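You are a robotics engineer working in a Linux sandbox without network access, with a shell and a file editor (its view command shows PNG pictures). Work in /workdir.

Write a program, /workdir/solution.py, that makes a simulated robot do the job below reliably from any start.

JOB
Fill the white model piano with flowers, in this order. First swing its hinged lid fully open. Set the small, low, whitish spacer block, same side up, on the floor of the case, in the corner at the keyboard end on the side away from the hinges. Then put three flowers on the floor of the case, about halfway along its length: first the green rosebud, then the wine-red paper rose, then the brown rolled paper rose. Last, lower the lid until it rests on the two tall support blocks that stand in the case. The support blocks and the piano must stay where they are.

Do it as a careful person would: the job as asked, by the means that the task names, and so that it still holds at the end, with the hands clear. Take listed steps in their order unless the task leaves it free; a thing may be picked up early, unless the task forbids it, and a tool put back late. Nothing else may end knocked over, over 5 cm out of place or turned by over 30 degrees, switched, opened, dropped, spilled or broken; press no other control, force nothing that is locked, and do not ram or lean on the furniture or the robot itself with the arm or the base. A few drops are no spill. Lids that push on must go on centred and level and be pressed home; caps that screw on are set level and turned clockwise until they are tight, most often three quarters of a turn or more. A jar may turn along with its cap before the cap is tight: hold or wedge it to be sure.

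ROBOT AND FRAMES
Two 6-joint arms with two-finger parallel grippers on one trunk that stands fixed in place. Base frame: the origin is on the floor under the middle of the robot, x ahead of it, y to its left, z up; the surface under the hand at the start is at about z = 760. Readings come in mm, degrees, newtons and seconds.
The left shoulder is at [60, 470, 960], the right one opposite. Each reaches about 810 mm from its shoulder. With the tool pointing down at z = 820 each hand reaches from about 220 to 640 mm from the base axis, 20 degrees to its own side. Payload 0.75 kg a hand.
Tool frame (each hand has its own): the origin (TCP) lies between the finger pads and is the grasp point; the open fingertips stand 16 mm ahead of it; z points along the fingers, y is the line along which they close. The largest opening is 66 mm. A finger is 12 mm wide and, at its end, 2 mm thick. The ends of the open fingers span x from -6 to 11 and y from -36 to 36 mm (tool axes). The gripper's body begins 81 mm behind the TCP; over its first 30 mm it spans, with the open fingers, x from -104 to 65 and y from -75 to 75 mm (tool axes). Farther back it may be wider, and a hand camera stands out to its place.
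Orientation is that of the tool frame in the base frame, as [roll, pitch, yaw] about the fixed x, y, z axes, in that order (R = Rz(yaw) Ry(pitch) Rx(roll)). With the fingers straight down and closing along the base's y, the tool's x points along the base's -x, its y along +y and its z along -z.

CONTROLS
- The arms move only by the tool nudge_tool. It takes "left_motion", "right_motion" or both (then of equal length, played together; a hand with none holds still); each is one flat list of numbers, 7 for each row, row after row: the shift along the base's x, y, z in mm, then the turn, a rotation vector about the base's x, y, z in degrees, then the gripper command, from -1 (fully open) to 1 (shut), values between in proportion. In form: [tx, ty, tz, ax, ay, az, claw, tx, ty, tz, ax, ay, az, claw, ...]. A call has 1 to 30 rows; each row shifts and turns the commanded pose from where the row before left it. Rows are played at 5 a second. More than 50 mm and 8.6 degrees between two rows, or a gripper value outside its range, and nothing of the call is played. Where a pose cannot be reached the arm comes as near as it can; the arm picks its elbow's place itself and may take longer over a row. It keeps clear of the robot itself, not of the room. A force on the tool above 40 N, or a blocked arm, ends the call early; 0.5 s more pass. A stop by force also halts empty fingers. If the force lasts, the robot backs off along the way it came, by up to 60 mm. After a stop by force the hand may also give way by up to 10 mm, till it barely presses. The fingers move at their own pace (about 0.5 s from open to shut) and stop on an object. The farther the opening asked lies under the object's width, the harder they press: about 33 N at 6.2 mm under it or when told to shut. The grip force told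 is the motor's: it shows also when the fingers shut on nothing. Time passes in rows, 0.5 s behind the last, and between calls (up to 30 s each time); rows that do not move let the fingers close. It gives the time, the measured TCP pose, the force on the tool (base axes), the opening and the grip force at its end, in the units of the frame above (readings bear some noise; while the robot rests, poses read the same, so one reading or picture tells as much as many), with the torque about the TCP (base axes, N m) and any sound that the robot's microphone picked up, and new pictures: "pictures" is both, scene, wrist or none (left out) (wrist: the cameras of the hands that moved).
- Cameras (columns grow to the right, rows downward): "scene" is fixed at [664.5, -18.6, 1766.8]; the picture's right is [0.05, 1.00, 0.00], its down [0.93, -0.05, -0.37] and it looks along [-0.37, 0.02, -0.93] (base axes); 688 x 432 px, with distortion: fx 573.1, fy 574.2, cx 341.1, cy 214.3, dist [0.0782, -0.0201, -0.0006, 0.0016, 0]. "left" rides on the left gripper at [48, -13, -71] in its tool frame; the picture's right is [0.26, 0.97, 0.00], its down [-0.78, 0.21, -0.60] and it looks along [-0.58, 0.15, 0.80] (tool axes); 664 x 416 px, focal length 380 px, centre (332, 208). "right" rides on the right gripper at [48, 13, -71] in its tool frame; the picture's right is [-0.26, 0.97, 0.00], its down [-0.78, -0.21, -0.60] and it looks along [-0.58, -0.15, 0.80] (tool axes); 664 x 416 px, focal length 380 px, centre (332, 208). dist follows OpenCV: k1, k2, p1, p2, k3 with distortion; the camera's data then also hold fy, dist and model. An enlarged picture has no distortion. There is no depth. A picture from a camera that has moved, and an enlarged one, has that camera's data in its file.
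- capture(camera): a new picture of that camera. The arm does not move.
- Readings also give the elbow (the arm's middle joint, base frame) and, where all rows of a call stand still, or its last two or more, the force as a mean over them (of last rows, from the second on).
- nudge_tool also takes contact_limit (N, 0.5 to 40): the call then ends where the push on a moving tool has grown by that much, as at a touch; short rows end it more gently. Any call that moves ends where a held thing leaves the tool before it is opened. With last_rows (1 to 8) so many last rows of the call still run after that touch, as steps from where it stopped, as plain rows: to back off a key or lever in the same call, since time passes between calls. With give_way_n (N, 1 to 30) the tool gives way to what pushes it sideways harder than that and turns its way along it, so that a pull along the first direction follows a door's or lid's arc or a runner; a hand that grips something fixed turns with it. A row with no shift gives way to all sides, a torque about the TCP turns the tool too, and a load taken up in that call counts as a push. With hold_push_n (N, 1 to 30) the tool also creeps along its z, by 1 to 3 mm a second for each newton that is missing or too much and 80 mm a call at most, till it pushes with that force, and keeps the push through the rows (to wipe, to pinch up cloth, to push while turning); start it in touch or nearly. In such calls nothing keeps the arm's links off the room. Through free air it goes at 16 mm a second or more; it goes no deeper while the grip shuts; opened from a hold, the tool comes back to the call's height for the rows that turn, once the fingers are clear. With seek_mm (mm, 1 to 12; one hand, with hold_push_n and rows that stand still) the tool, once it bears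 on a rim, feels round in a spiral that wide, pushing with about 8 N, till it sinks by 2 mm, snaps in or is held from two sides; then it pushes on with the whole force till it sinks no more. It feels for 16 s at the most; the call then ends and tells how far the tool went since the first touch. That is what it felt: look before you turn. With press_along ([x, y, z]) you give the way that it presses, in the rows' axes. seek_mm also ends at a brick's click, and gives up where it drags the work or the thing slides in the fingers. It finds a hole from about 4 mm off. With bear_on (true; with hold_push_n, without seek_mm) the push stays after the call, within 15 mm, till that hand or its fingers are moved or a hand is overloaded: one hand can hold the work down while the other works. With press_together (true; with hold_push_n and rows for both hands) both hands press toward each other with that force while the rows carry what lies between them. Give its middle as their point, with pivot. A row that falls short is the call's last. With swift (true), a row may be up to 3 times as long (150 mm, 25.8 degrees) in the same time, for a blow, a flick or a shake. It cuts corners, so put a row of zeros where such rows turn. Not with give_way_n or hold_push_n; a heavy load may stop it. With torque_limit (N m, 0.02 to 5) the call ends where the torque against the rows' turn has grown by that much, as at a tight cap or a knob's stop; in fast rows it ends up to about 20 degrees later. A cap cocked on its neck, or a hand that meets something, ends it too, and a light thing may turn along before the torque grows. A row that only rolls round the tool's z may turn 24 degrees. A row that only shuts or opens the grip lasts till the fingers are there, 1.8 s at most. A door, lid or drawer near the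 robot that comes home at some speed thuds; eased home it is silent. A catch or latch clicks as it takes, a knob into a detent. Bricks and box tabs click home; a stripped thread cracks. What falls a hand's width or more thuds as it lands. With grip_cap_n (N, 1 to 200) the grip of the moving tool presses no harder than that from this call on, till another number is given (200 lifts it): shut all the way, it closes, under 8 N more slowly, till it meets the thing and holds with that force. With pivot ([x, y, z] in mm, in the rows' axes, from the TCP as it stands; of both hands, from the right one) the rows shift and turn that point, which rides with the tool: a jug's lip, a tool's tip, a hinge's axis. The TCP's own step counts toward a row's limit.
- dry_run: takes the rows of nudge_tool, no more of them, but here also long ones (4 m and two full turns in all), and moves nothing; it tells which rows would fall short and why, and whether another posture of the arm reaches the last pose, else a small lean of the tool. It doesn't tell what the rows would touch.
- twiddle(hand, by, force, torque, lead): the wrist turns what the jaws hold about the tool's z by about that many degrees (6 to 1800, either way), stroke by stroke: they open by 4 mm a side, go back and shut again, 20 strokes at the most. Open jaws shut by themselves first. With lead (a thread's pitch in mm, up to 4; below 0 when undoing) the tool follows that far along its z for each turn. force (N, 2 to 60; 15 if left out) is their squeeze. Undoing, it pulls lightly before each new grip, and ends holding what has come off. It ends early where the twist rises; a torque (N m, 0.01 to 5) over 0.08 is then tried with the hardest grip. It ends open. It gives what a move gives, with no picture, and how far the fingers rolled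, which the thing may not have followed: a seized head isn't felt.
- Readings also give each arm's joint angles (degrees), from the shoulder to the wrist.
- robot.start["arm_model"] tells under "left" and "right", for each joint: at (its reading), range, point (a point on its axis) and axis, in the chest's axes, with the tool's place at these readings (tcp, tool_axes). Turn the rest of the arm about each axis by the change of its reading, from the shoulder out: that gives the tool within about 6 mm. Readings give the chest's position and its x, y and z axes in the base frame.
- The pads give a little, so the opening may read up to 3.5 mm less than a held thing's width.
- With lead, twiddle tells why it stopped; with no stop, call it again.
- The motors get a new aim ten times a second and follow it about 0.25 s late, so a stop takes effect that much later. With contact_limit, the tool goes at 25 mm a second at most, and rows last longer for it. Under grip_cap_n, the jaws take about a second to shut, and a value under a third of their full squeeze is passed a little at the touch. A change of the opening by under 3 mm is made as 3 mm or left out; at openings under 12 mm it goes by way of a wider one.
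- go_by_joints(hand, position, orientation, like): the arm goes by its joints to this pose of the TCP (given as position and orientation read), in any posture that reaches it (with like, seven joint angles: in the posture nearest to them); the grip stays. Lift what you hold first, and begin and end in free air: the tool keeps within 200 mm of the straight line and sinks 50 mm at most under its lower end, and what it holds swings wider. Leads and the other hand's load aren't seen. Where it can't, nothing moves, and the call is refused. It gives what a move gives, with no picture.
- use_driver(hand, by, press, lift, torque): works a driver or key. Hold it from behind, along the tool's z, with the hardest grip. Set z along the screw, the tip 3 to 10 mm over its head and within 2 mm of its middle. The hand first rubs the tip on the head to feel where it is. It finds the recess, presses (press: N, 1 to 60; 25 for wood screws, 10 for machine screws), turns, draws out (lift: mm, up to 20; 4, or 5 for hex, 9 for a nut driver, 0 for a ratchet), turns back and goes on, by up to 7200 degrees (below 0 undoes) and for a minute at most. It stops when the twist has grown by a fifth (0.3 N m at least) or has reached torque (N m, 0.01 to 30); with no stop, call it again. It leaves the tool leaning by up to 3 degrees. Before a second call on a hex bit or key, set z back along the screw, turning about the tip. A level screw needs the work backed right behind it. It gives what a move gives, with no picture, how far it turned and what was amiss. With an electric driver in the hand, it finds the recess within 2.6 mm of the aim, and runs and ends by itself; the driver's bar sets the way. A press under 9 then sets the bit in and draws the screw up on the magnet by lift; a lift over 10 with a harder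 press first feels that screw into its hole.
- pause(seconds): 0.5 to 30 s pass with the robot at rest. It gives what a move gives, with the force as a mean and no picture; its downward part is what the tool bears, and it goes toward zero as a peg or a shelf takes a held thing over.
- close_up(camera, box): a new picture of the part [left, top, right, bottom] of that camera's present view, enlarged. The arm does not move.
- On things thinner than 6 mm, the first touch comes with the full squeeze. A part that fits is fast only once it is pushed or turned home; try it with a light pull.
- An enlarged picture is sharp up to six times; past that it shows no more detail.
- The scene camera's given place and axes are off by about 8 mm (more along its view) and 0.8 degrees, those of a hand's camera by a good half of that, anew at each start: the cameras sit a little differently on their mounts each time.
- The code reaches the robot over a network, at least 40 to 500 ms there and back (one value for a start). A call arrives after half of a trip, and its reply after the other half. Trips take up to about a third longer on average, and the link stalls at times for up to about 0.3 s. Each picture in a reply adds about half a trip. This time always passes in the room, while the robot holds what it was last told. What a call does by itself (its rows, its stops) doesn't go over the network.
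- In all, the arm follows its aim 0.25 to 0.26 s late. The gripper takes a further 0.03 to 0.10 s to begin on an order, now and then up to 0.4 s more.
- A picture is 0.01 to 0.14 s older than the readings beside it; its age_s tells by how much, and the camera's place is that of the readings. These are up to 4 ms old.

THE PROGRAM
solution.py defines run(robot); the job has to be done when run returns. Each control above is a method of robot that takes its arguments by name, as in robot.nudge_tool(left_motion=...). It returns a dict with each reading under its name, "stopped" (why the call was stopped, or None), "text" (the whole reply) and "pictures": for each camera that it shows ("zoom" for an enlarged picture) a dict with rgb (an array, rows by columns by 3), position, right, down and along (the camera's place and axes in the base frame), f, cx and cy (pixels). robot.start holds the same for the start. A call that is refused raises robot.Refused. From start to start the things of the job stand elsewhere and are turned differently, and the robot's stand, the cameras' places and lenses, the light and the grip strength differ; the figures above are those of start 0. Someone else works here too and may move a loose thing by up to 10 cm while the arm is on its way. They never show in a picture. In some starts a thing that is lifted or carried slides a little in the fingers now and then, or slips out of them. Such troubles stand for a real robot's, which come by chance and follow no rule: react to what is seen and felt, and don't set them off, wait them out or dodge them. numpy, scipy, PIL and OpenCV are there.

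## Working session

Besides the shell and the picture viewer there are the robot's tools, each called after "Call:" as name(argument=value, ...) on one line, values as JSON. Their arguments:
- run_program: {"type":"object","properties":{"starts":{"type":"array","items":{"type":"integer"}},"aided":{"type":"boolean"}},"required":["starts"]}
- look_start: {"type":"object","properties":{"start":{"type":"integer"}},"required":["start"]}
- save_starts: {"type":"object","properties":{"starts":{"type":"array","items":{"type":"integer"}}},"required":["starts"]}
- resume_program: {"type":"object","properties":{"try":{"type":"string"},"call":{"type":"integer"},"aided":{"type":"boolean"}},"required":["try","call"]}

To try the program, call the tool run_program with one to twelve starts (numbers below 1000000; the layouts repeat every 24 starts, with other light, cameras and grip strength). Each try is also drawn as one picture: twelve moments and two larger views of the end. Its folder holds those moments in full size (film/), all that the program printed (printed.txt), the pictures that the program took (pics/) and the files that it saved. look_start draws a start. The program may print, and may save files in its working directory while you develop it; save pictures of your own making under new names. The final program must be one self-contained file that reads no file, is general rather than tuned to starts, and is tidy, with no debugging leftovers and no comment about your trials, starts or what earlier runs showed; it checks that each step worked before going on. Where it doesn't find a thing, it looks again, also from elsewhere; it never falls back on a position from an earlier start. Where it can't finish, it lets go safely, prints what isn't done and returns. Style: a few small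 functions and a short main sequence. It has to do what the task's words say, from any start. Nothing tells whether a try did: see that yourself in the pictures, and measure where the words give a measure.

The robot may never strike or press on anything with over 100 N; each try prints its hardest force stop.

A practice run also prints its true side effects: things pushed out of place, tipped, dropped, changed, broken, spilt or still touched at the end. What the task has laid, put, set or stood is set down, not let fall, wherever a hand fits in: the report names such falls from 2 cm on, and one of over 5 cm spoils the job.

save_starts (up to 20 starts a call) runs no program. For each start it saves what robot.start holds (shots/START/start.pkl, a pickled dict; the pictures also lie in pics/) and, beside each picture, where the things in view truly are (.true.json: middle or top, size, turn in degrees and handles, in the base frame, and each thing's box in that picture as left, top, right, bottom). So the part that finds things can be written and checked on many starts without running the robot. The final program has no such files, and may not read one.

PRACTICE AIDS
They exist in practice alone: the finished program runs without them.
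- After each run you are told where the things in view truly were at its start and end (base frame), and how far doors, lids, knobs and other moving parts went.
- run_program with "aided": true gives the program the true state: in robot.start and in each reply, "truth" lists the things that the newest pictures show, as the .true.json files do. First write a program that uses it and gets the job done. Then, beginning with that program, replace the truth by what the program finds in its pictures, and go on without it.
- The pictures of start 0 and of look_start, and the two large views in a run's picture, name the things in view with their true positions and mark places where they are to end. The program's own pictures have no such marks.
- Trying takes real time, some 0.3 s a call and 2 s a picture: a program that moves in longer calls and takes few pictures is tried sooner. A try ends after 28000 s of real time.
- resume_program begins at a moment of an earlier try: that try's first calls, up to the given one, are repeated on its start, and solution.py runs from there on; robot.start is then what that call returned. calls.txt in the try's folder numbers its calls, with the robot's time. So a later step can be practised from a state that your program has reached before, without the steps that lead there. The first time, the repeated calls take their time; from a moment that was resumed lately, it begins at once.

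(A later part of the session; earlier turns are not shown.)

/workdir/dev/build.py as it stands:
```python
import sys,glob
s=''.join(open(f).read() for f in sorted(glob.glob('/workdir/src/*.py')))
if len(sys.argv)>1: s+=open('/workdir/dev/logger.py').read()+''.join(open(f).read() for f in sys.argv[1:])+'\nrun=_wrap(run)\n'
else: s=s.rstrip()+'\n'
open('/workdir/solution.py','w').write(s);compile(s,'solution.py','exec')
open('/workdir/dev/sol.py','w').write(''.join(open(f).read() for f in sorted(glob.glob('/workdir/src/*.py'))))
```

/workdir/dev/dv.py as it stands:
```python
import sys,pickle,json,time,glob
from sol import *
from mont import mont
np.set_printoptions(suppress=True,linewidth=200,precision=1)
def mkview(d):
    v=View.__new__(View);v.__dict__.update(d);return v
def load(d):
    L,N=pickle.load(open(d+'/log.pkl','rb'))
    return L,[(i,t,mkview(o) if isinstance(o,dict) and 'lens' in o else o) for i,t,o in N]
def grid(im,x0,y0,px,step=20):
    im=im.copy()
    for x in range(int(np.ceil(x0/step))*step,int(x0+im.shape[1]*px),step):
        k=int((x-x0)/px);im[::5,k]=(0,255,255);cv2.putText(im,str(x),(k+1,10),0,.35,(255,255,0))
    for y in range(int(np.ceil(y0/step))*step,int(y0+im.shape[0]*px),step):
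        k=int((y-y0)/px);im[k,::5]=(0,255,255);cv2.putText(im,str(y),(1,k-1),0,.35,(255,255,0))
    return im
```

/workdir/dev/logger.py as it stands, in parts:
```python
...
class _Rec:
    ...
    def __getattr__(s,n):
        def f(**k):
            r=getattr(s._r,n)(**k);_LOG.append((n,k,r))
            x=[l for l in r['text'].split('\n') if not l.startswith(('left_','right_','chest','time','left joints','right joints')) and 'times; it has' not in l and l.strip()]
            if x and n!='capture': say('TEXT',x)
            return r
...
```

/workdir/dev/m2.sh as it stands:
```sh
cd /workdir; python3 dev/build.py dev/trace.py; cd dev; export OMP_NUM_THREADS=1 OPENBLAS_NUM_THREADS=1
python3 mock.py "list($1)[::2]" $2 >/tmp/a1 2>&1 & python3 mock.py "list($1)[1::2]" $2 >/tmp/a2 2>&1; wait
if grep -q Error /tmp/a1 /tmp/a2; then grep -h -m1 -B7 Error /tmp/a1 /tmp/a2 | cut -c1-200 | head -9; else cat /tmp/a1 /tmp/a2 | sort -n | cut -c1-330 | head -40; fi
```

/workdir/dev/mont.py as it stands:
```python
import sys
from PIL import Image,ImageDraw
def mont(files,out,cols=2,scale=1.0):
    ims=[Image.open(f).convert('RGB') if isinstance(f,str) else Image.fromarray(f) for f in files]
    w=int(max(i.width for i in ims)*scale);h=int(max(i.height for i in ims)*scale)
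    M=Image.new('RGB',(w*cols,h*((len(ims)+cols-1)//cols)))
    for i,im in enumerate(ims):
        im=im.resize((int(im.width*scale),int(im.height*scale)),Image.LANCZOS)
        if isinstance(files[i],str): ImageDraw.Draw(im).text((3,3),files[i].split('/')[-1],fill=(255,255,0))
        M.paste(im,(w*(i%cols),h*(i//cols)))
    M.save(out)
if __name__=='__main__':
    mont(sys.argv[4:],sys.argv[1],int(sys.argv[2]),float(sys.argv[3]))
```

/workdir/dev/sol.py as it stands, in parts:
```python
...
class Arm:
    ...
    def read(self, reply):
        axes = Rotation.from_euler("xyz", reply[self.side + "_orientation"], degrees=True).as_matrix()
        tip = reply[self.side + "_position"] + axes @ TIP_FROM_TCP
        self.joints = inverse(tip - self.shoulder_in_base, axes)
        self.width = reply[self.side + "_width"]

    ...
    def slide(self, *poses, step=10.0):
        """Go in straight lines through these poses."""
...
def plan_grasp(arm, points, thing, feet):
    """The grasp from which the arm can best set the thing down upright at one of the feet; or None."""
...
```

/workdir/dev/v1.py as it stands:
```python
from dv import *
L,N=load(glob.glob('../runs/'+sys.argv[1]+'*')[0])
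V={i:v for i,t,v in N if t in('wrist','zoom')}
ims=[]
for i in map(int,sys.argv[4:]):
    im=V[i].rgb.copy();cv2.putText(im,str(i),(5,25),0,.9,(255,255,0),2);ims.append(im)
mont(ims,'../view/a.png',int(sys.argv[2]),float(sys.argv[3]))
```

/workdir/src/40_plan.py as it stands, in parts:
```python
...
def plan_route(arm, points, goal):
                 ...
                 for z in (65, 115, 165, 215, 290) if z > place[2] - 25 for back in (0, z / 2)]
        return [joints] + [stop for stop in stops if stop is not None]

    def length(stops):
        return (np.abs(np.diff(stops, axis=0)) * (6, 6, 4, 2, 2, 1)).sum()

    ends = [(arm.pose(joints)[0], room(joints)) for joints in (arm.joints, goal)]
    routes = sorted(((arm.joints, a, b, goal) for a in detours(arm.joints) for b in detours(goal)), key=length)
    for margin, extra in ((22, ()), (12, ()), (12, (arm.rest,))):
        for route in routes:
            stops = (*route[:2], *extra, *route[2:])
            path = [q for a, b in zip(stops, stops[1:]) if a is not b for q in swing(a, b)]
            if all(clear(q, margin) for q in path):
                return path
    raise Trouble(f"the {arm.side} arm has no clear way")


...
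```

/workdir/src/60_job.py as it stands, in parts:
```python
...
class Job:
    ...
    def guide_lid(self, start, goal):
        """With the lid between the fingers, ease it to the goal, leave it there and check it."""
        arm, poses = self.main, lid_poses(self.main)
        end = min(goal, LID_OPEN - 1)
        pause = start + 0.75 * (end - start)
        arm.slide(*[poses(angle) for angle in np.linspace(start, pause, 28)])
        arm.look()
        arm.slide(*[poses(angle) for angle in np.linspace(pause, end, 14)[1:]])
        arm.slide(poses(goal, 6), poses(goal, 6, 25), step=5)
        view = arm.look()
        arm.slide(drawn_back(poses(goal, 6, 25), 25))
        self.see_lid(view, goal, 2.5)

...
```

```bash
cd /workdir; grep -c thud runs/01[01]*/out.txt; python3 - <<'E'
import re
p='src/40_plan.py';s=open(p).read()
s=s.replace("for margin, extra in ((22, ()), (12, ()), (12, (arm.rest,))):","for margin, extra in ((22, ()), (12, ()), (6, ()), (6, (arm.rest,)), (2, ())):")
open(p,'w').write(s)
E
bash dev/m2.sh 'range(24)'
```

```text
runs/010_start3/out.txt:0
runs/011_start3/out.txt:0
0 None r-15 18 > 9[  20 -150] | s -5  9 > 3 | g-35 16 > 9 | w 30 18 > 7 | r-25 18 > 7 | 256 s cpu 5
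1 None r 40  6 > 9[  10 -150] | s  0 18 > 3 | g-20 17 > 5 | w 30 18 > 7 | r-25 18 > 7 | 250 s cpu 4
2 None r-15 18 > 9[  60 -150] | s 10 18 > 3 | g 35 18 > 6 | w 35 18 > 0 | r 30 18 > 3 | 244 s cpu 4
3 None r-20 18 > 9[  20 -150] | s  5 14 > 4 | g-25 11 > 6 | w 30 18 > 7 | r-25 18 > 7 | 247 s cpu 5
4 None r-15 18 > 9[ 100 -140] | s -5 11 > 4 | g-25 18 > 6 | w 30 18 > 7 | r 20 18 > 9 | 242 s cpu 6
5 None r-15 18 > 9[  50 -150] | s 10  9 > 3 | g-35 18 > 8 | w 40 15 > 2 | r 25 15 > 7 | 254 s cpu 4
6 None r-20 18 > 9[  20 -150] | s -5 16 > 4 | g-20 18 > 5 | w 30 18 > 7 | r-25 18 > 7 | 241 s cpu 6
7 None r-15 17 > 9[  10 -150] | s -5 18 > 4 | g-25 12 > 6 | w 30 18 > 7 | r-30 14 > 7 | 249 s cpu 6
8 None r-15 18 > 9[  30 -150] | s -5 18 > 4 | g 30 16 > 5 | w 30 18 > 7 | r 25 18 > 8 | 244 s cpu 6
9 None r-15 18 > 9[  30 -150] | s 10 12 > 3 | g 30 18 > 5 | w 30 18 > 7 | r 25 18 > 8 | 234 s cpu 6
10 None r-15 18 > 9[  20 -150] | s 10 17 > 3 | g-35 17 > 9 | w 30 18 > 7 | r-25 18 > 7 | 246 s cpu 6
11 None r-15 18 > 9[  30 -150] | s 10  9 > 3 | g-20 10 > 5 | w 30 18 > 7 | r 25 18 > 8 | 243 s cpu 6
12 None r 45 10 > 9[  10 -150] | s 20 18 > 1 | g 30 12 > 5 | w 30 18 > 7 | r-30 14 > 7 | 239 s cpu 5
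13 None r-15 18 > 9[  10 -150] | s  0 16 > 3 | g 30 18 > 5 | w 30 18 > 7 | r-30 14 > 7 | 251 s cpu 5
14 None r 20 18 > 9[ 140 -105] | s -5 15 > 3 | g-35 15 > 9 | w 30 18 > 7 | r 20 18 > 9 | 243 s cpu 6
15 None r-15 17 > 9[  10 -150] | s 20  6 >-0 | g-25  4 > 6 | w 30 18 > 7 | r-30 14 > 7 | 254 s cpu 5
16 None r-15 18 > 9[  20 -150] | s  5  4 > 3 | g-20 17 > 5 | w 30 18 > 7 | r-25 18 > 7 | 247 s cpu 4
17 None r-20 17 > 9[  20 -150] | s -5 14 > 3 | g 35 18 > 6 | w 30 18 > 7 | r-25 18 > 7 | 251 s cpu 5
18 None r-15 18 > 9[  20 -150] | s 10  7 > 3 | g-25 16 > 6 | w 30 18 > 7 | r-25 18 > 7 | 256 s cpu 5
19 None r 30 18 > 9[ 100 -130] | s 10 18 > 3 | g-35  8 > 9 | w 30 18 > 7 | r 20 18 > 9 | 238 s cpu 5
20 None r-15 18 > 9[  10 -150] | s  0 18 > 3 | g-35 17 > 9 | w 30 18 > 7 | r-30 14 > 7 | 238 s cpu 5
21 None r-35 18 > 0[150 -50] | s -5  9 > 4 | g-25 16 > 6 | w 30 13 > 7 | r-15 18 > 7 | 247 s cpu 8
22 None r-15 18 > 9[  10 -200] | s -5 17 > 3 | g-25 18 > 6 | w-20 18 > 5 | r-25 18 > 8 | 249 s cpu 5
23 None r-25 18 > 9[  20 -150] | s 10 18 > 3 | g-30 13 > 8 | w 30 18 > 7 | r-25 18 > 7 | 253 s cpu 5
```

```bash
cd /workdir; python3 - <<'E'
p='src/60_job.py';s=open(p).read()
s=s.replace("arm.slide(*[poses(angle) for angle in np.linspace(pause, end, 14)[1:]])","arm.slide(*[poses(end + (pause - end) * rest ** 2) for rest in np.linspace(1, 0, 25)[1:]])")
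open(p,'w').write(s)
E
python3 dev/build.py dev/trace.py
```

```text
(no output)
```

Call:
run_program(starts=[4,5,7,8,9,10,12,15,16,22], aided=true)

```text
start 4: the program ran to its end; ended at 51 s after 48 calls; force stops 0; side effects: none; picture: runs/015_start4/film.png
truly, at the start (base frame, mm): piano lid middle [499.0, -68.0, 873.0], turned to 11.9 degrees (shut 12.0, open 96.0); low spacer block middle [452.0, -214.0, 768.0], turned -113.0 degrees; piano case front corner top [415.0, -68.0, 835.0], turned -135.0 degrees; green rosebud middle [337.0, -132.0, 773.0], turned 62.0 degrees; piano case top [513.0, -57.0, 835.0], turned -135.0 degrees; wine-red paper rose middle [417.0, -167.0, 774.0], turned 135.0 degrees; rolled paper rose middle [591.0, 191.0, 768.0], turned -53.0 degrees; tall support block middle [445.0, -38.0, 853.0], turned -135.0 degrees; tall support block middle [530.0, -124.0, 853.0], turned -135.0 degrees; model piano middle [488.0, -78.0, 808.0], turned -135.0 degrees; sanding block middle [530.0, -361.0, 775.0], turned -45.0 degrees
truly, at the end (base frame, mm): piano lid middle [499.0, -68.0, 873.0], turned to 11.9 degrees (shut 12.0, open 96.0); low spacer block middle [452.0, -214.0, 768.0], turned -113.0 degrees; green rosebud middle [337.0, -132.0, 773.0], turned 62.0 degrees; piano case top [513.0, -57.0, 835.0], turned -135.0 degrees; wine-red paper rose middle [417.0, -167.0, 774.0], turned 135.0 degrees; rolled paper rose middle [591.0, 191.0, 768.0], turned -53.0 degrees; piece of cream muslin middle [449.0, -721.0, 860.0], its own corners [[473.0, -599.0, 861.0], [329.0, -734.0, 861.0], [422.0, -838.0, 861.0], [566.0, -703.0, 861.0]], 100% lying open; sanding block middle [530.0, -361.0, 775.0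], turned -45.0 degrees; sponge middle [647.0, -484.0, 776.0]
truly, parts that move: piano lid turns from 12 (shut) to 96 (open) degrees: 11.9 at the start, 11.9 to 11.9 on the way, 11.9 at the end
Trouble: the piano was not found
Trouble: the piano was not found
Trouble: the piano was not found
Trouble: the piano was not found
Trouble: the piano was not found
Trouble: the piano was not found
Not done: find the piano; bring the things within reach; open the lid; set the spacer block in the case; set the green rosebud in the case; set the wine-red paper rose in the case; set the rolled paper rose in the case; lower the lid

start 5: the program ran to its end; ended at 656 s after 277 calls; force stops 1, the hardest at 40 N; side effects: none; picture: runs/015_start5/film.png
truly, at the start (base frame, mm): piano lid middle [534.0, -33.0, 873.0], turned to 11.9 degrees (shut 12.0, open 96.0); low spacer block middle [485.0, -165.0, 768.0], turned 101.0 degrees; piano case front corner top [450.0, -32.0, 835.0], turned -135.0 degrees; green rosebud middle [368.0, -47.0, 773.0], turned 15.0 degrees; piano case top [549.0, -22.0, 835.0], turned -135.0 degrees; wine-red paper rose middle [441.0, -124.0, 774.0], turned 103.0 degrees; rolled paper rose middle [578.0, 168.0, 768.0], turned 41.0 degrees; tall support block middle [480.0, -3.0, 853.0], turned -135.0 degrees; tall support block middle [566.0, -88.0, 853.0], turned -135.0 degrees; model piano middle [523.0, -42.0, 808.0], turned -135.0 degrees
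truly, at the end (base frame, mm): piano lid middle [535.0, -32.0, 873.0], turned to 11.9 degrees (shut 12.0, open 96.0); low spacer block middle [452.0, -25.0, 843.0], turned 49.0 degrees; piano case front corner top [451.0, -31.0, 835.0], turned -136.0 degrees; green rosebud middle [533.0, 4.0, 848.0], turned 77.0 degrees; piano case top [549.0, -21.0, 835.0], turned -136.0 degrees; wine-red paper rose middle [556.0, -28.0, 849.0], turned 104.0 degrees; rolled paper rose middle [517.0, -31.0, 843.0], turned 154.0 degrees; piece of cream muslin middle [484.0, -686.0, 860.0], its own corners [[508.0, -564.0, 861.0], [364.0, -699.0, 861.0], [457.0, -802.0, 861.0], [601.0, -668.0, 861.0]], 100% lying open; sanding block middle [566.0, -325.0, 775.0], turned -45.0 degrees
truly, parts that move: piano lid turns from 12 (shut) to 96 (open) degrees: 11.9 at the start, 11.9 to 96 on the way, 11.9 at the end
Trouble: the right arm was stopped: stopped in row 4 (right hand): the force on the tool passed its limit at 40 N (the readings are from after the stop); the commanded pose is now the measured one
Trouble: the right arm was stopped: stopped in row 4 (right hand): the held thing left the tool; the commanded pose is now the measured one
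Trouble: the right arm was stopped: stopped in row 21 (right hand): the held thing left the tool; the commanded pose is now the measured one
Trouble: the wine-red paper rose is not in the right hand
Trouble: the wine-red paper rose is not in the right hand
Trouble: the right arm was stopped: stopped in row 7 (right hand): the held thing left the tool; the commanded pose is now the measured one
Trouble: the right arm was stopped: stopped in row 4 (right hand): the held thing left the tool; the commanded pose is now the measured one

start 7: the program ran to its end; ended at 406 s after 172 calls; force stops 0; side effects: none; picture: runs/015_start7/film.png
truly, at the start (base frame, mm): piano lid middle [499.0, -68.0, 873.0], turned to 11.9 degrees (shut 12.0, open 96.0); low spacer block middle [412.0, -200.0, 768.0], turned 109.0 degrees; piano case front corner top [415.0, -68.0, 835.0], turned -135.0 degrees; green rosebud middle [288.0, -69.0, 773.0], turned -156.0 degrees; piano case top [513.0, -57.0, 835.0], turned -135.0 degrees; wine-red paper rose middle [368.0, -162.0, 774.0], turned 10.0 degrees; rolled paper rose middle [524.0, 97.0, 768.0], turned 65.0 degrees; tall support block middle [445.0, -38.0, 853.0], turned -135.0 degrees; tall support block middle [530.0, -124.0, 853.0], turned -135.0 degrees; model piano middle [488.0, -78.0, 808.0], turned -135.0 degrees; sanding block middle [530.0, -361.0, 775.0], turned -45.0 degrees
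truly, at the end (base frame, mm): piano lid middle [499.0, -68.0, 873.0], turned to 11.9 degrees (shut 12.0, open 96.0); low spacer block middle [417.0, -69.0, 843.0], turned -135.0 degrees; piano case front corner top [415.0, -67.0, 835.0], turned -135.0 degrees; green rosebud middle [507.0, -37.0, 848.0], turned -173.0 degrees; piano case top [513.0, -57.0, 835.0], turned -135.0 degrees; wine-red paper rose middle [528.0, -67.0, 849.0], turned -11.0 degrees; rolled paper rose middle [489.0, -73.0, 843.0], turned -159.0 degrees; piece of cream muslin middle [449.0, -721.0, 860.0], its own corners [[473.0, -599.0, 861.0], [329.0, -734.0, 861.0], [422.0, -838.0, 861.0], [566.0, -703.0, 861.0]], 100% lying open; sanding block middle [530.0, -361.0, 775.0], turned -45.0 degrees; sponge middle [647.0, -484.0, 776.0]; tall support block middle [530.0, -124.0, 853.0], turned -135.0 degrees
truly, parts that move: piano lid turns from 12 (shut) to 96 (open) degrees: 11.9 at the start, 11.9 to 96 on the way, 11.9 at the end

start 8: the program ran to its end; ended at 374 s after 160 calls; force stops 0; side effects: none; picture: runs/015_start8/film.png
truly, at the start (base frame, mm): piano lid middle [499.0, -68.0, 873.0], turned to 11.9 degrees (shut 12.0, open 96.0); low spacer block middle [424.0, -210.0, 768.0], turned -27.0 degrees; piano case front corner top [415.0, -68.0, 835.0], turned -135.0 degrees; green rosebud middle [319.0, -76.0, 773.0], turned 101.0 degrees; piano case top [513.0, -57.0, 835.0], turned -135.0 degrees; wine-red paper rose middle [380.0, -134.0, 774.0], turned 143.0 degrees; rolled paper rose middle [570.0, 167.0, 768.0], turned -153.0 degrees; tall support block middle [530.0, -124.0, 853.0], turned -135.0 degrees; model piano middle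 [488.0, -78.0, 808.0], turned -135.0 degrees; sanding block middle [530.0, -361.0, 775.0], turned -45.0 degrees
truly, at the end (base frame, mm): piano lid middle [499.0, -68.0, 873.0], turned to 11.9 degrees (shut 12.0, open 96.0); low spacer block middle [419.0, -68.0, 843.0], turned -134.0 degrees; piano case front corner top [415.0, -67.0, 835.0], turned -135.0 degrees; green rosebud middle [497.0, -39.0, 848.0], turned 77.0 degrees; piano case top [513.0, -57.0, 835.0], turned -135.0 degrees; wine-red paper rose middle [527.0, -64.0, 849.0], turned 164.0 degrees; rolled paper rose middle [484.0, -72.0, 843.0], turned -3.0 degrees; sanding block middle [530.0, -361.0, 775.0], turned -45.0 degrees; piece of cream muslin middle [449.0, -721.0, 860.0], its own corners [[473.0, -599.0, 861.0], [329.0, -734.0, 861.0], [422.0, -837.0, 861.0], [566.0, -703.0, 861.0]], 100% lying open; tall support block middle [530.0, -124.0, 853.0], turned -135.0 degrees; sponge middle [647.0, -484.0, 776.0]
truly, parts that move: piano lid turns from 12 (shut) to 96 (open) degrees: 11.9 at the start, 11.9 to 96 on the way, 11.9 at the end
Trouble: the right arm was stopped: stopped in row 4 (right hand): the held thing left the tool; the commanded pose is now the measured one

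start 9: the program ran to its end; ended at 428 s after 154 calls; force stops 0; side effects: none; picture: runs/015_start9/film.png
truly, at the start (base frame, mm): piano lid middle [499.0, -68.0, 873.0], turned to 11.9 degrees (shut 12.0, open 96.0); low spacer block middle [447.0, -194.0, 768.0], turned -173.0 degrees; piano case front corner top [415.0, -68.0, 835.0], turned -135.0 degrees; green rosebud middle [330.0, -97.0, 773.0], turned -113.0 degrees; piano case top [513.0, -57.0, 835.0], turned -135.0 degrees; wine-red paper rose middle [374.0, -156.0, 774.0], turned 115.0 degrees; rolled paper rose middle [624.0, 184.0, 768.0], turned -47.0 degrees; tall support block middle [445.0, -38.0, 853.0], turned -135.0 degrees; tall support block middle [530.0, -124.0, 853.0], turned -135.0 degrees; model piano middle [488.0, -78.0, 808.0], turned -135.0 degrees
truly, at the end (base frame, mm): piano lid middle [499.0, -68.0, 873.0], turned to 11.9 degrees (shut 12.0, open 96.0); low spacer block middle [422.0, -66.0, 843.0], turned -130.0 degrees; piano case front corner top [415.0, -68.0, 835.0], turned -135.0 degrees; green rosebud middle [499.0, -36.0, 848.0], turned -139.0 degrees; piano case top [513.0, -57.0, 835.0], turned -135.0 degrees; wine-red paper rose middle [526.0, -68.0, 849.0], turned -175.0 degrees; rolled paper rose middle [486.0, -72.0, 843.0], turned 6.0 degrees; sanding block middle [530.0, -361.0, 775.0], turned -45.0 degrees; piece of cream muslin middle [449.0, -721.0, 860.0], its own corners [[473.0, -599.0, 861.0], [329.0, -734.0, 861.0], [422.0, -838.0, 861.0], [566.0, -703.0, 861.0]], 100% lying open; tall support block middle [530.0, -124.0, 853.0], turned -135.0 degrees; sponge middle [647.0, -484.0, 776.0]
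truly, parts that move: piano lid turns from 12 (shut) to 96 (open) degrees: 11.9 at the start, 11.9 to 96 on the way, 11.9 at the end

start 10: the program ran to its end; ended at 366 s after 179 calls; force stops 0; side effects: none; picture: runs/015_start10/film.png
truly, at the start (base frame, mm): piano lid middle [499.0, -68.0, 873.0], turned to 11.9 degrees (shut 12.0, open 96.0); low spacer block middle [445.0, -198.0, 768.0], turned -105.0 degrees; green rosebud middle [289.0, -70.0, 773.0], turned -79.0 degrees; piano case top [513.0, -57.0, 835.0], turned -135.0 degrees; wine-red paper rose middle [368.0, -141.0, 774.0], turned -21.0 degrees; rolled paper rose middle [549.0, 187.0, 768.0], turned 19.0 degrees; tall support block middle [445.0, -38.0, 853.0], turned -135.0 degrees; tall support block middle [530.0, -124.0, 853.0], turned -135.0 degrees; model piano middle [488.0, -78.0, 808.0], turned -135.0 degrees; sanding block middle [530.0, -361.0, 775.0], turned -45.0 degrees
truly, at the end (base frame, mm): piano lid middle [499.0, -68.0, 873.0], turned to 11.9 degrees (shut 12.0, open 96.0); low spacer block middle [423.0, -66.0, 843.0], turned -130.0 degrees; piano case front corner top [415.0, -68.0, 835.0], turned -135.0 degrees; green rosebud middle [503.0, -37.0, 848.0], turned -155.0 degrees; piano case top [513.0, -57.0, 835.0], turned -135.0 degrees; wine-red paper rose middle [527.0, -67.0, 849.0], turned -7.0 degrees; rolled paper rose middle [480.0, -69.0, 843.0], turned -11.0 degrees; sanding block middle [530.0, -361.0, 775.0], turned -45.0 degrees; piece of cream muslin middle [449.0, -721.0, 860.0], its own corners [[473.0, -599.0, 861.0], [329.0, -734.0, 861.0], [422.0, -838.0, 861.0], [566.0, -703.0, 861.0]], 100% lying open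; tall support block middle [530.0, -124.0, 853.0], turned -135.0 degrees
truly, parts that move: piano lid turns from 12 (shut) to 96 (open) degrees: 11.9 at the start, 11.9 to 96 on the way, 11.9 at the end
Trouble: the green rosebud is not where it was

start 12: the program ran to its end; ended at 382 s after 177 calls; force stops 0; side effects: none; picture: runs/015_start12/film.png
truly, at the start (base frame, mm): piano lid middle [499.0, -68.0, 873.0], turned to 11.9 degrees (shut 12.0, open 96.0); low spacer block middle [373.0, -131.0, 768.0], turned -86.0 degrees; piano case front corner top [415.0, -68.0, 835.0], turned -135.0 degrees; green rosebud middle [313.0, -61.0, 773.0], turned -33.0 degrees; piano case top [513.0, -57.0, 835.0], turned -135.0 degrees; wine-red paper rose middle [405.0, -191.0, 774.0], turned -153.0 degrees; rolled paper rose middle [580.0, 34.0, 768.0], turned 156.0 degrees; tall support block middle [445.0, -38.0, 853.0], turned -135.0 degrees; tall support block middle [530.0, -124.0, 853.0], turned -135.0 degrees; model piano middle [488.0, -78.0, 808.0], turned -135.0 degrees
truly, at the end (base frame, mm): piano lid middle [499.0, -68.0, 873.0], turned to 11.9 degrees (shut 12.0, open 96.0); low spacer block middle [423.0, -66.0, 843.0], turned -130.0 degrees; piano case front corner top [415.0, -67.0, 835.0], turned -135.0 degrees; green rosebud middle [504.0, -35.0, 848.0], turned -115.0 degrees; piano case top [513.0, -57.0, 835.0], turned -135.0 degrees; wine-red paper rose middle [525.0, -65.0, 849.0], turned 167.0 degrees; rolled paper rose middle [484.0, -69.0, 843.0], turned -119.0 degrees; piece of cream muslin middle [449.0, -721.0, 860.0], its own corners [[473.0, -599.0, 861.0], [329.0, -734.0, 861.0],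 [422.0, -837.0, 861.0], [566.0, -703.0, 861.0]], 100% lying open; sanding block middle [530.0, -361.0, 775.0], turned -45.0 degrees; sponge middle [647.0, -484.0, 776.0]; tall support block middle [530.0, -124.0, 853.0], turned -135.0 degrees
truly, parts that move: piano lid turns from 12 (shut) to 96 (open) degrees: 11.9 at the start, 11.9 to 96 on the way, 11.9 at the end
Trouble: the green rosebud is not where it was

start 15: the program ran to its end; ended at 366 s after 156 calls; force stops 0; side effects: none; picture: runs/015_start15/film.png
truly, at the start (base frame, mm): piano lid middle [499.0, -68.0, 873.0], turned to 11.9 degrees (shut 12.0, open 96.0); low spacer block middle [409.0, -147.0, 768.0], turned -61.0 degrees; green rosebud middle [303.0, -29.0, 773.0], turned -125.0 degrees; piano case top [513.0, -57.0, 835.0], turned -135.0 degrees; wine-red paper rose middle [324.0, -89.0, 774.0], turned 157.0 degrees; rolled paper rose middle [489.0, 101.0, 768.0], turned 82.0 degrees; tall support block middle [445.0, -38.0, 853.0], turned -135.0 degrees; tall support block middle [530.0, -124.0, 853.0], turned -135.0 degrees; model piano middle [488.0, -78.0, 808.0], turned -135.0 degrees; sanding block middle [530.0, -361.0, 775.0], turned -45.0 degrees
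truly, at the end (base frame, mm): piano lid middle [499.0, -68.0, 873.0], turned to 11.9 degrees (shut 12.0, open 96.0); low spacer block middle [424.0, -65.0, 843.0], turned -41.0 degrees; piano case front corner top [415.0, -68.0, 835.0], turned -135.0 degrees; green rosebud middle [502.0, -37.0, 848.0], turned 8.0 degrees; piano case top [513.0, -57.0, 835.0], turned -135.0 degrees; wine-red paper rose middle [526.0, -67.0, 849.0], turned -145.0 degrees; rolled paper rose middle [486.0, -68.0, 843.0], turned -117.0 degrees; piece of cream muslin middle [449.0, -721.0, 860.0], its own corners [[473.0, -599.0, 861.0], [329.0, -734.0, 861.0], [422.0, -838.0, 861.0], [566.0, -703.0, 861.0]], 100% lying open; sanding block middle [530.0, -361.0, 775.0], turned -45.0 degrees; tall support block middle [530.0, -124.0, 853.0], turned -135.0 degrees; sponge middle [647.0, -484.0, 776.0]
truly, parts that move: piano lid turns from 12 (shut) to 96 (open) degrees: 11.9 at the start, 11.9 to 96 on the way, 11.9 at the end

start 16: the program ran to its end; ended at 418 s after 160 calls; force stops 0; side effects: none; picture: runs/015_start16/film.png
truly, at the start (base frame, mm): piano lid middle [499.0, -68.0, 873.0], turned to 11.9 degrees (shut 12.0, open 96.0); low spacer block middle [375.0, -151.0, 768.0], turned -31.0 degrees; piano case front corner top [415.0, -68.0, 835.0], turned -135.0 degrees; green rosebud middle [310.0, -25.0, 773.0], turned 15.0 degrees; piano case top [513.0, -57.0, 835.0], turned -135.0 degrees; wine-red paper rose middle [342.0, -110.0, 774.0], turned 142.0 degrees; rolled paper rose middle [600.0, 172.0, 768.0], turned 123.0 degrees; tall support block middle [530.0, -124.0, 853.0], turned -135.0 degrees; model piano middle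 [488.0, -78.0, 808.0], turned -135.0 degrees; sanding block middle [530.0, -361.0, 775.0], turned -45.0 degrees
truly, at the end (base frame, mm): piano lid middle [499.0, -68.0, 872.0], turned to 11.9 degrees (shut 12.0, open 96.0); low spacer block middle [422.0, -66.0, 843.0], turned -40.0 degrees; piano case front corner top [415.0, -68.0, 835.0], turned -135.0 degrees; green rosebud middle [499.0, -41.0, 848.0], turned 156.0 degrees; piano case top [513.0, -57.0, 835.0], turned -135.0 degrees; wine-red paper rose middle [530.0, -55.0, 849.0], turned 150.0 degrees; rolled paper rose middle [486.0, -72.0, 843.0], turned 153.0 degrees; sanding block middle [530.0, -361.0, 775.0], turned -45.0 degrees; piece of cream muslin middle [449.0, -721.0, 860.0], its own corners [[473.0, -599.0, 861.0], [329.0, -734.0, 861.0], [422.0, -838.0, 861.0], [566.0, -703.0, 861.0]], 100% lying open; tall support block middle [530.0, -124.0, 853.0], turned -135.0 degrees; sponge middle [647.0, -484.0, 776.0]
truly, parts that move: piano lid turns from 12 (shut) to 96 (open) degrees: 11.9 at the start, 11.9 to 96 on the way, 11.9 at the end

start 22: the program ran to its end; ended at 377 s after 155 calls; force stops 0; side effects: none; picture: runs/015_start22/film.png
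truly, at the start (base frame, mm): piano lid middle [534.0, -104.0, 873.0], turned to 11.9 degrees (shut 12.0, open 96.0); low spacer block middle [489.0, -242.0, 768.0], turned -24.0 degrees; green rosebud middle [384.0, -35.0, 773.0], turned -68.0 degrees; piano case top [549.0, -92.0, 835.0], turned -135.0 degrees; wine-red paper rose middle [325.0, -105.0, 774.0], turned -162.0 degrees; rolled paper rose middle [579.0, 124.0, 768.0], turned -105.0 degrees; tall support block middle [566.0, -159.0, 853.0], turned -135.0 degrees; model piano middle [523.0, -113.0, 808.0], turned -135.0 degrees
truly, at the end (base frame, mm): piano lid middle [534.0, -104.0, 873.0], turned to 11.9 degrees (shut 12.0, open 96.0); low spacer block middle [454.0, -102.0, 843.0], turned 135.0 degrees; piano case front corner top [450.0, -103.0, 835.0], turned -135.0 degrees; green rosebud middle [538.0, -74.0, 848.0], turned 56.0 degrees; piano case top [549.0, -92.0, 835.0], turned -135.0 degrees; wine-red paper rose middle [564.0, -103.0, 849.0], turned -29.0 degrees; rolled paper rose middle [521.0, -110.0, 843.0], turned -58.0 degrees; sanding block middle [566.0, -396.0, 775.0], turned -45.0 degrees; piece of cream muslin middle [484.0, -757.0, 860.0], its own corners [[509.0, -635.0, 861.0], [364.0, -769.0, 861.0], [457.0, -873.0, 861.0], [601.0, -738.0, 861.0]], 100% lying open; tall support block middle [566.0, -159.0, 853.0], turned -135.0 degrees
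truly, parts that move: piano lid turns from 12 (shut) to 96 (open) degrees: 11.9 at the start, 11.9 to 96 on the way, 11.9 at the end
```

```bash
cd /workdir; cp -r src /workdir/dev/src_015; grep -c thud runs/015*/out.txt | tr '\n' ' '; echo; sed -n '/^\[7[0-9]\]/,$p' runs/015_start5/out.txt | grep -v '  move\|  look' | sed 's/(right hand)//; s/; the commanded pose is now the measured one//; s/TRUE/T/; s/ (.s)$//' | grep -v "TEXT \['stopped" | awk '/plan_grasp/{sub(/.*->/,"    plan ->")}1' | cut -c1-150
```

```text
runs/015_start10/out.txt:1 runs/015_start12/out.txt:1 runs/015_start15/out.txt:1 runs/015_start16/out.txt:1 runs/015_start22/out.txt:1 runs/015_start4/out.txt:0 runs/015_start5/out.txt:3 runs/015_start7/out.txt:1 runs/015_start8/out.txt:1 runs/015_start9/out.txt:1 
[70] TEXT ['stops so far: 1, the hardest at 40 N']
[71] TEXT ['stops so far: 1, the hardest at 40 N']
[72] TEXT ['stops so far: 1, the hardest at 40 N']
[72] lid_angle_in  12.00 -> 11.00
[73] TEXT ['stops so far: 1, the hardest at 40 N']
[74] TEXT ['stops so far: 1, the hardest at 40 N']
[75] TEXT ['stops so far: 1, the hardest at 40 N']
[76] TEXT ['stops so far: 1, the hardest at 40 N']
[77] TEXT ['stops so far: 1, the hardest at 40 N']
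[78] TEXT ['stops so far: 1, the hardest at 40 N']
[79] TEXT ['stops so far: 1, the hardest at 40 N']
[80] TEXT ['stops so far: 1, the hardest at 40 N']
[81] TEXT ['stops so far: 1, the hardest at 40 N']
[81] lid_angle_in  96.00 -> 94.50
[82] TEXT ['stops so far: 1, the hardest at 40 N']
[84] find  spacer -> [111.   66.1   0. ] 57 T [113.8  60.1   8. ] tilt 0
    plan -> [111.   66.1   0. ] yaw 57 lean 10 open 44 room 8.6
[85] TEXT ['stops so far: 1, the hardest at 40 N']
[86] TEXT ['stops so far: 1, the hardest at 40 N']
[86] match   spacer  -> 0.69 [111.7  66.2   0. ] 56 T [113.8  60.1   8. ] tilt 0
[87] TEXT ['stops so far: 1, the hardest at 40 N']
[88] TEXT ['stops so far: 1, the hardest at 40 N']
[89] TEXT ['stops so far: 1, the hardest at 40 N']
[90] TEXT ['stops so far: 1, the hardest at 40 N']
[90] best_release right  spacer  10 29.60 -> [ 37. -55.  75.] yaw 5 lean 10 open 30 room 3.5
[91] TEXT ['stops so far: 1, the hardest at 40 N']
[92] TEXT ['stops so far: 1, the hardest at 40 N']
[93] TEXT ['stops so far: 1, the hardest at 40 N']
[94] TEXT ['stops so far: 1, the hardest at 40 N']
[95] TEXT ['stops so far: 1, the hardest at 40 N']
[96] TEXT ['stops so far: 1, the hardest at 40 N']
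[97] TEXT ['stops so far: 1, the hardest at 40 N']
[98] TEXT ['stops so far: 1, the hardest at 40 N']
[99] TEXT ['stops so far: 1, the hardest at 40 N']
[100] find  spacer -> [ 39.6 -55.3  75. ] 3 T [ 38.2 -62.2  83. ] tilt 0
[100] find  green  -> [113.4 -95.2   0. ] 61 T [ 113.1 -106.1   13. ] tilt 0
    plan -> [113.4 -95.2   0. ] yaw 166 lean -35 open 46 room 17.7
[101] TEXT ['stops so far: 1, the hardest at 40 N']
[102] TEXT ['stops so far: 1, the hardest at 40 N']
[103] TEXT ['stops so far: 1, the hardest at 40 N']
[103] match   green   -> 0.98 [115.2 -95.    0. ] 34 T [ 113.1 -106.1   13. ] tilt 0
[104] TEXT ['stops so far: 1, the hardest at 40 N']
[105] TEXT ['stops so far: 1, the hardest at 40 N']
[106] TEXT ['stops so far: 1, the hardest at 40 N']
[107] TEXT ['stops so far: 1, the hardest at 40 N']
[108] TEXT ['stops so far: 1, the hardest at 40 N']
[109] TEXT ['stops so far: 1, the hardest at 40 N']
[109] best_release right  green   -35 32.20 -> [-43. -18.  75.] yaw -150 lean -35 open 32 room 7.9
[110] TEXT ['stops so far: 1, the hardest at 40 N']
[111] TEXT ['heard: thud', 'stops so far: 1, the hardest at 40 N', 'stopped in row 4 : the held thing left the tool']
[111] PRINT Trouble: the right arm was stopped: stopped in row 4 : the held thing left the tool
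[112] TEXT ['stops so far: 1, the hardest at 40 N']
[113] TEXT ['stops so far: 1, the hardest at 40 N']
[113] free_hands  -> None
[114] TEXT ['stops so far: 1, the hardest at 40 N']
[116] find  green  -> [144.2  -2.7   0. ] 38 T [145.  -10.6  13. ] tilt 67
    plan -> [144.2  -2.7   0. ] yaw 158 lean -30 open 46 room 11.4
[117] TEXT ['stops so far: 1, the hardest at 40 N']
[118] TEXT ['stops so far: 1, the hardest at 40 N']
[119] TEXT ['stops so far: 1, the hardest at 40 N']
[119] match   green   -> 0.98 [144.5  -2.5   0. ] 53 T [145.  -10.6  13. ] tilt 67
[120] TEXT ['stops so far: 1, the hardest at 40 N']
[121] TEXT ['stops so far: 1, the hardest at 40 N']
[122] TEXT ['stops so far: 1, the hardest at 40 N']
[123] TEXT ['stops so far: 1, the hardest at 40 N']
[124] TEXT ['stops so far: 1, the hardest at 40 N']
[125] TEXT ['stops so far: 1, the hardest at 40 N']
[126] TEXT ['stops so far: 1, the hardest at 40 N']
[126] best_release right  green   -30 26.40 -> [-35. -18.  75.] yaw -150 lean -30 open 26 room 8.4
[127] TEXT ['stops so far: 1, the hardest at 40 N', 'stopped in row 21 : the held thing left the tool']
[127] PRINT Trouble: the right arm was stopped: stopped in row 21 : the held thing left the tool
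[128] TEXT ['stops so far: 1, the hardest at 40 N']
[129] TEXT ['stops so far: 1, the hardest at 40 N']
[129] free_hands  -> None
[130] TEXT ['stops so far: 1, the hardest at 40 N']
[132] find  green  -> [138.7  44.1   0. ] 29 T [142.8  35.4  13. ] tilt 63
    plan -> [138.7  44.1   0. ] yaw 254 lean -35 open 46 room 18.0
[133] TEXT ['stops so far: 1, the hardest at 40 N']
[134] TEXT ['stops so far: 1, the hardest at 40 N']
[134] match   green   -> 1.00 [138.9  44.1   0. ] -21 T [142.8  35.4  13. ] tilt 63
[135] TEXT ['stops so far: 1, the hardest at 40 N']
[136] TEXT ['stops so far: 1, the hardest at 40 N']
[137] TEXT ['stops so far: 1, the hardest at 40 N']
[138] TEXT ['stops so far: 1, the hardest at 40 N']
[138] best_release right  green   -35 34.20 -> [-43. -18.  75.] yaw -150 lean -35 open 34 room 7.0
[139] TEXT ['stops so far: 1, the hardest at 40 N']
[140] TEXT ['stops so far: 1, the hardest at 40 N']
[141] TEXT ['stops so far: 1, the hardest at 40 N']
[142] TEXT ['stops so far: 1, the hardest at 40 N']
[143] TEXT ['stops so far: 1, the hardest at 40 N']
[144] TEXT ['stops so far: 1, the hardest at 40 N']
[145] TEXT ['stops so far: 1, the hardest at 40 N']
[146] TEXT ['stops so far: 1, the hardest at 40 N']
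[147] TEXT ['stops so far: 1, the hardest at 40 N']
[148] find  green  -> [-35.3 -19.9  75. ] -75 T [-39.6 -25.5  88. ] tilt 61
[148] find  wine-r -> [105.4   3.7   0. ] -39 T [107.5  -4.2  14. ] tilt 0
    plan -> [105.4   3.7   0. ] yaw 201 lean -30 open 56 room 18.0
[149] TEXT ['stops so far: 1, the hardest at 40 N']
[150] TEXT ['stops so far: 1, the hardest at 40 N']
[150] match   wine-r  -> 0.94 [107.5   5.2   0. ] -40 T [107.5  -4.2  14. ] tilt 0
[151] TEXT ['stops so far: 1, the hardest at 40 N']
[152] TEXT ['stops so far: 1, the hardest at 40 N']
[153] TEXT ['stops so far: 1, the hardest at 40 N']
[154] TEXT ['stops so far: 1, the hardest at 40 N']
[155] TEXT ['stops so far: 1, the hardest at 40 N']
[155] PRINT Trouble: the wine-red paper rose is not in the right hand
[156] TEXT ['stops so far: 1, the hardest at 40 N']
[157] TEXT ['stops so far: 1, the hardest at 40 N']
[157] free_hands  -> None
[158] TEXT ['stops so far: 1, the hardest at 40 N']
[159] find  wine-r -> [92.1 -1.   0. ] 1 T [92.6 -9.2 14. ] tilt 0
    plan -> [92.1 -1.   0. ] yaw 211 lean -30 open 52 room 18.0
[160] TEXT ['stops so far: 1, the hardest at 40 N']
[161] TEXT ['stops so far: 1, the hardest at 40 N']
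[161] match   wine-r  -> 0.93 [91.9 -0.7  0. ] 17 T [92.6 -9.2 14. ] tilt 0
[162] TEXT ['stops so far: 1, the hardest at 40 N']
[163] TEXT ['stops so far: 1, the hardest at 40 N']
[164] TEXT ['stops so far: 1, the hardest at 40 N']
[165] TEXT ['stops so far: 1, the hardest at 40 N']
[166] TEXT ['stops so far: 1, the hardest at 40 N']
[166] PRINT Trouble: the wine-red paper rose is not in the right hand
[167] TEXT ['stops so far: 1, the hardest at 40 N']
[168] TEXT ['stops so far: 1, the hardest at 40 N']
[168] free_hands  -> None
[169] TEXT ['stops so far: 1, the hardest at 40 N']
[170] find  wine-r -> [91.9 -2.   0. ] -0 T [ 91.2 -12.   14. ] tilt 0
    plan -> [91.9 -2.   0. ] yaw 210 lean -30 open 52 room 18.0
[171] TEXT ['stops so far: 1, the hardest at 40 N']
[172] TEXT ['stops so far: 1, the hardest at 40 N']
[172] match   wine-r  -> 0.92 [90.2 -3.2  0. ] 23 T [ 91.2 -12.   14. ] tilt 0
[173] TEXT ['stops so far: 1, the hardest at 40 N']
[174] TEXT ['stops so far: 1, the hardest at 40 N']
[175] TEXT ['stops so far: 1, the hardest at 40 N']
[176] TEXT ['stops so far: 1, the hardest at 40 N']
[176] best_release right  wine-r  -30 29.60 -> [-27.  18.  75.] yaw 165 lean -30 open 30 room 3.2
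[177] TEXT ['stops so far: 1, the hardest at 40 N', 'stopped in row 7 : the held thing left the tool']
[177] PRINT Trouble: the right arm was stopped: stopped in row 7 : the held thing left the tool
[178] TEXT ['stops so far: 1, the hardest at 40 N']
[179] TEXT ['stops so far: 1, the hardest at 40 N']
[179] free_hands  -> None
[180] TEXT ['stops so far: 1, the hardest at 40 N']
[194] TEXT ['stops so far: 1, the hardest at 40 N']
[195] TEXT ['stops so far: 1, the hardest at 40 N']
[195] look_by_hand  wine-r -> True
[195] find  wine-r -> [ 87. -14.   0.] 38 T [ 87.7 -21.2  14. ] tilt 0
    plan -> [ 87. -14.   0.] yaw 383 lean 30 open 50 room 18.0
[196] TEXT ['stops so far: 1, the hardest at 40 N']
[197] TEXT ['stops so far: 1, the hardest at 40 N']
[197] match   wine-r  -> 0.79 [ 89.9 -13.1   0. ] 26 T [ 87.7 -21.2  14. ] tilt 0
[198] TEXT ['stops so far: 1, the hardest at 40 N']
[199] TEXT ['stops so far: 1, the hardest at 40 N']
[200] TEXT ['stops so far: 1, the hardest at 40 N']
[201] TEXT ['stops so far: 1, the hardest at 40 N']
[202] TEXT ['stops so far: 1, the hardest at 40 N', 'stopped in row 4 : the held thing left the tool']
[202] PRINT Trouble: the right arm was stopped: stopped in row 4 : the held thing left the tool
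[203] TEXT ['stops so far: 1, the hardest at 40 N']
[204] TEXT ['stops so far: 1, the hardest at 40 N']
[204] free_hands  -> None
[205] TEXT ['stops so far: 1, the hardest at 40 N']
[219] TEXT ['stops so far: 1, the hardest at 40 N']
[220] TEXT ['stops so far: 1, the hardest at 40 N']
[220] look_by_hand  wine-r -> True
[220] find  wine-r -> [ 87.6 -15.6   0. ] 12 T [ 87.7 -24.   14. ] tilt 0
    plan -> [ 87.6 -15.6   0. ] yaw 27 lean 30 open 50 room 18.0
[221] TEXT ['stops so far: 1, the hardest at 40 N']
[222] TEXT ['stops so far: 1, the hardest at 40 N']
[222] match   wine-r  -> 0.85 [ 90.1 -14.8   0. ] 28 T [ 87.7 -24.   14. ] tilt 0
[223] TEXT ['stops so far: 1, the hardest at 40 N']
[224] TEXT ['stops so far: 1, the hardest at 40 N']
[225] TEXT ['stops so far: 1, the hardest at 40 N']
[226] TEXT ['stops so far: 1, the hardest at 40 N']
[227] TEXT ['stops so far: 1, the hardest at 40 N']
[228] TEXT ['stops so far: 1, the hardest at 40 N']
[229] TEXT ['stops so far: 1, the hardest at 40 N']
[229] best_release right  wine-r  30 30.60 -> [-27.  18.  75.] yaw -15 lean 30 open 31 room 2.8
[230] TEXT ['stops so far: 1, the hardest at 40 N']
[231] TEXT ['stops so far: 1, the hardest at 40 N']
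[232] TEXT ['stops so far: 1, the hardest at 40 N']
[233] TEXT ['stops so far: 1, the hardest at 40 N']
[234] TEXT ['stops so far: 1, the hardest at 40 N']
[235] TEXT ['stops so far: 1, the hardest at 40 N']
[236] TEXT ['stops so far: 1, the hardest at 40 N']
[237] TEXT ['stops so far: 1, the hardest at 40 N']
[238] TEXT ['stops so far: 1, the hardest at 40 N']
[239] find  wine-r -> [-31.5  17.1  75. ] -24 T [-33.2  13.4  89. ] tilt 0
[239] find  rolled -> [  80.7 -141.9    0. ] 9 T [  77.1 -152.     8. ] tilt 0
    plan -> [  80.7 -141.9    0. ] yaw 309 lean 20 open 44 room 18.0
[240] TEXT ['stops so far: 1, the hardest at 40 N']
[241] TEXT ['stops so far: 1, the hardest at 40 N']
[241] match   rolled  -> 0.98 [  78.9 -140.4    0. ] -39 T [  77.1 -152.     8. ] tilt 0
[242] TEXT ['stops so far: 1, the hardest at 40 N']
[243] TEXT ['stops so far: 1, the hardest at 40 N']
[244] TEXT ['stops so far: 1, the hardest at 40 N']
[245] TEXT ['stops so far: 1, the hardest at 40 N']
[246] TEXT ['stops so far: 1, the hardest at 40 N']
[247] TEXT ['stops so far: 1, the hardest at 40 N']
[248] TEXT ['stops so far: 1, the hardest at 40 N']
[248] best_release right  rolled  20 32.00 -> [-4. -8. 75.] yaw 0 lean 20 open 32 room 3.4
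[249] TEXT ['stops so far: 1, the hardest at 40 N']
[250] TEXT ['stops so far: 1, the hardest at 40 N']
[251] TEXT ['stops so far: 1, the hardest at 40 N']
[252] TEXT ['stops so far: 1, the hardest at 40 N']
[253] TEXT ['stops so far: 1, the hardest at 40 N']
[254] TEXT ['stops so far: 1, the hardest at 40 N']
[255] TEXT ['stops so far: 1, the hardest at 40 N']
[256] TEXT ['stops so far: 1, the hardest at 40 N']
[257] TEXT ['stops so far: 1, the hardest at 40 N']
[258] TEXT ['stops so far: 1, the hardest at 40 N']
[259] TEXT ['stops so far: 1, the hardest at 40 N']
[260] TEXT ['stops so far: 1, the hardest at 40 N']
[261] TEXT ['stops so far: 1, the hardest at 40 N']
[262] TEXT ['stops so far: 1, the hardest at 40 N']
[263] find  rolled -> [ 0.  -8.3 75. ] 79 T [ -3.5 -12.   83. ] tilt 0
[264] TEXT ['stops so far: 1, the hardest at 40 N']
[265] TEXT ['stops so far: 1, the hardest at 40 N']
[266] TEXT ['stops so far: 1, the hardest at 40 N']
[267] TEXT ['stops so far: 1, the hardest at 40 N']
[267] lid_angle_in  96.00 -> 94.25
[268] TEXT ['stops so far: 1, the hardest at 40 N']
[269] TEXT ['stops so far: 1, the hardest at 40 N']
[270] TEXT ['stops so far: 1, the hardest at 40 N']
[271] TEXT ['stops so far: 1, the hardest at 40 N']
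[272] TEXT ['stops so far: 1, the hardest at 40 N']
[273] TEXT ['stops so far: 1, the hardest at 40 N']
[274] TEXT ['heard: thud', 'stops so far: 1, the hardest at 40 N']
[275] TEXT ['stops so far: 1, the hardest at 40 N']
[276] TEXT ['stops so far: 1, the hardest at 40 N']
[276] lid_angle_in  12.00 -> 11.00
[277] TEXT ['stops so far: 1, the hardest at 40 N']
[277] real 764 cpu 63
```

```bash
cd /workdir; sed -i "s/if not l.startswith(('left_',/if not l.startswith(('stops so far','stopped in','left_',/" dev/logger.py; cat > dev/show.sh <<'E'
# show.sh RUNDIRGLOB [from] [to] [all]
cd /workdir; for d in runs/$1; do echo "== $d"; awk -v a=${2:-0} -v b=${3:-9999} '{n=substr($1,2)+0} n>=a&&n<=b' $d/out.txt | { [ -n "$4" ] && cat || grep -v '  move\|  look'; } | grep -v "TEXT \['stop" | sed 's/(right hand)//; s/; the commanded pose is now the measured one//; s/TRUE/T/; s/ (.s)$//; s/  */ /g' | awk '/plan_grasp/{sub(/plan_grasp.*->/,"plan ->")}1' | cut -c1-170; done
E
cd dev; python3 v1.py 015_start4 2 1 6 8; ls ../runs/015_start4/pics | head -4; python3 mont.py ../view/a.png 2 1 ../runs/015_start4/pics/$(ls ../runs/015_start4/pics | grep scene.png | sed -n 2p) ../runs/015_start4/pics/$(ls ../runs/015_start4/pics | grep zoom.*png | head -1) ../runs/015_start5/pics/$(ls ../runs/015_start5/pics | grep scene.png | sed -n 2p) ../runs/015_start5/pics/$(ls ../runs/015_start5/pics | grep zoom.*png | head -1)
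```

```text
000_left.json
000_left.png
000_right.json
000_right.png
```

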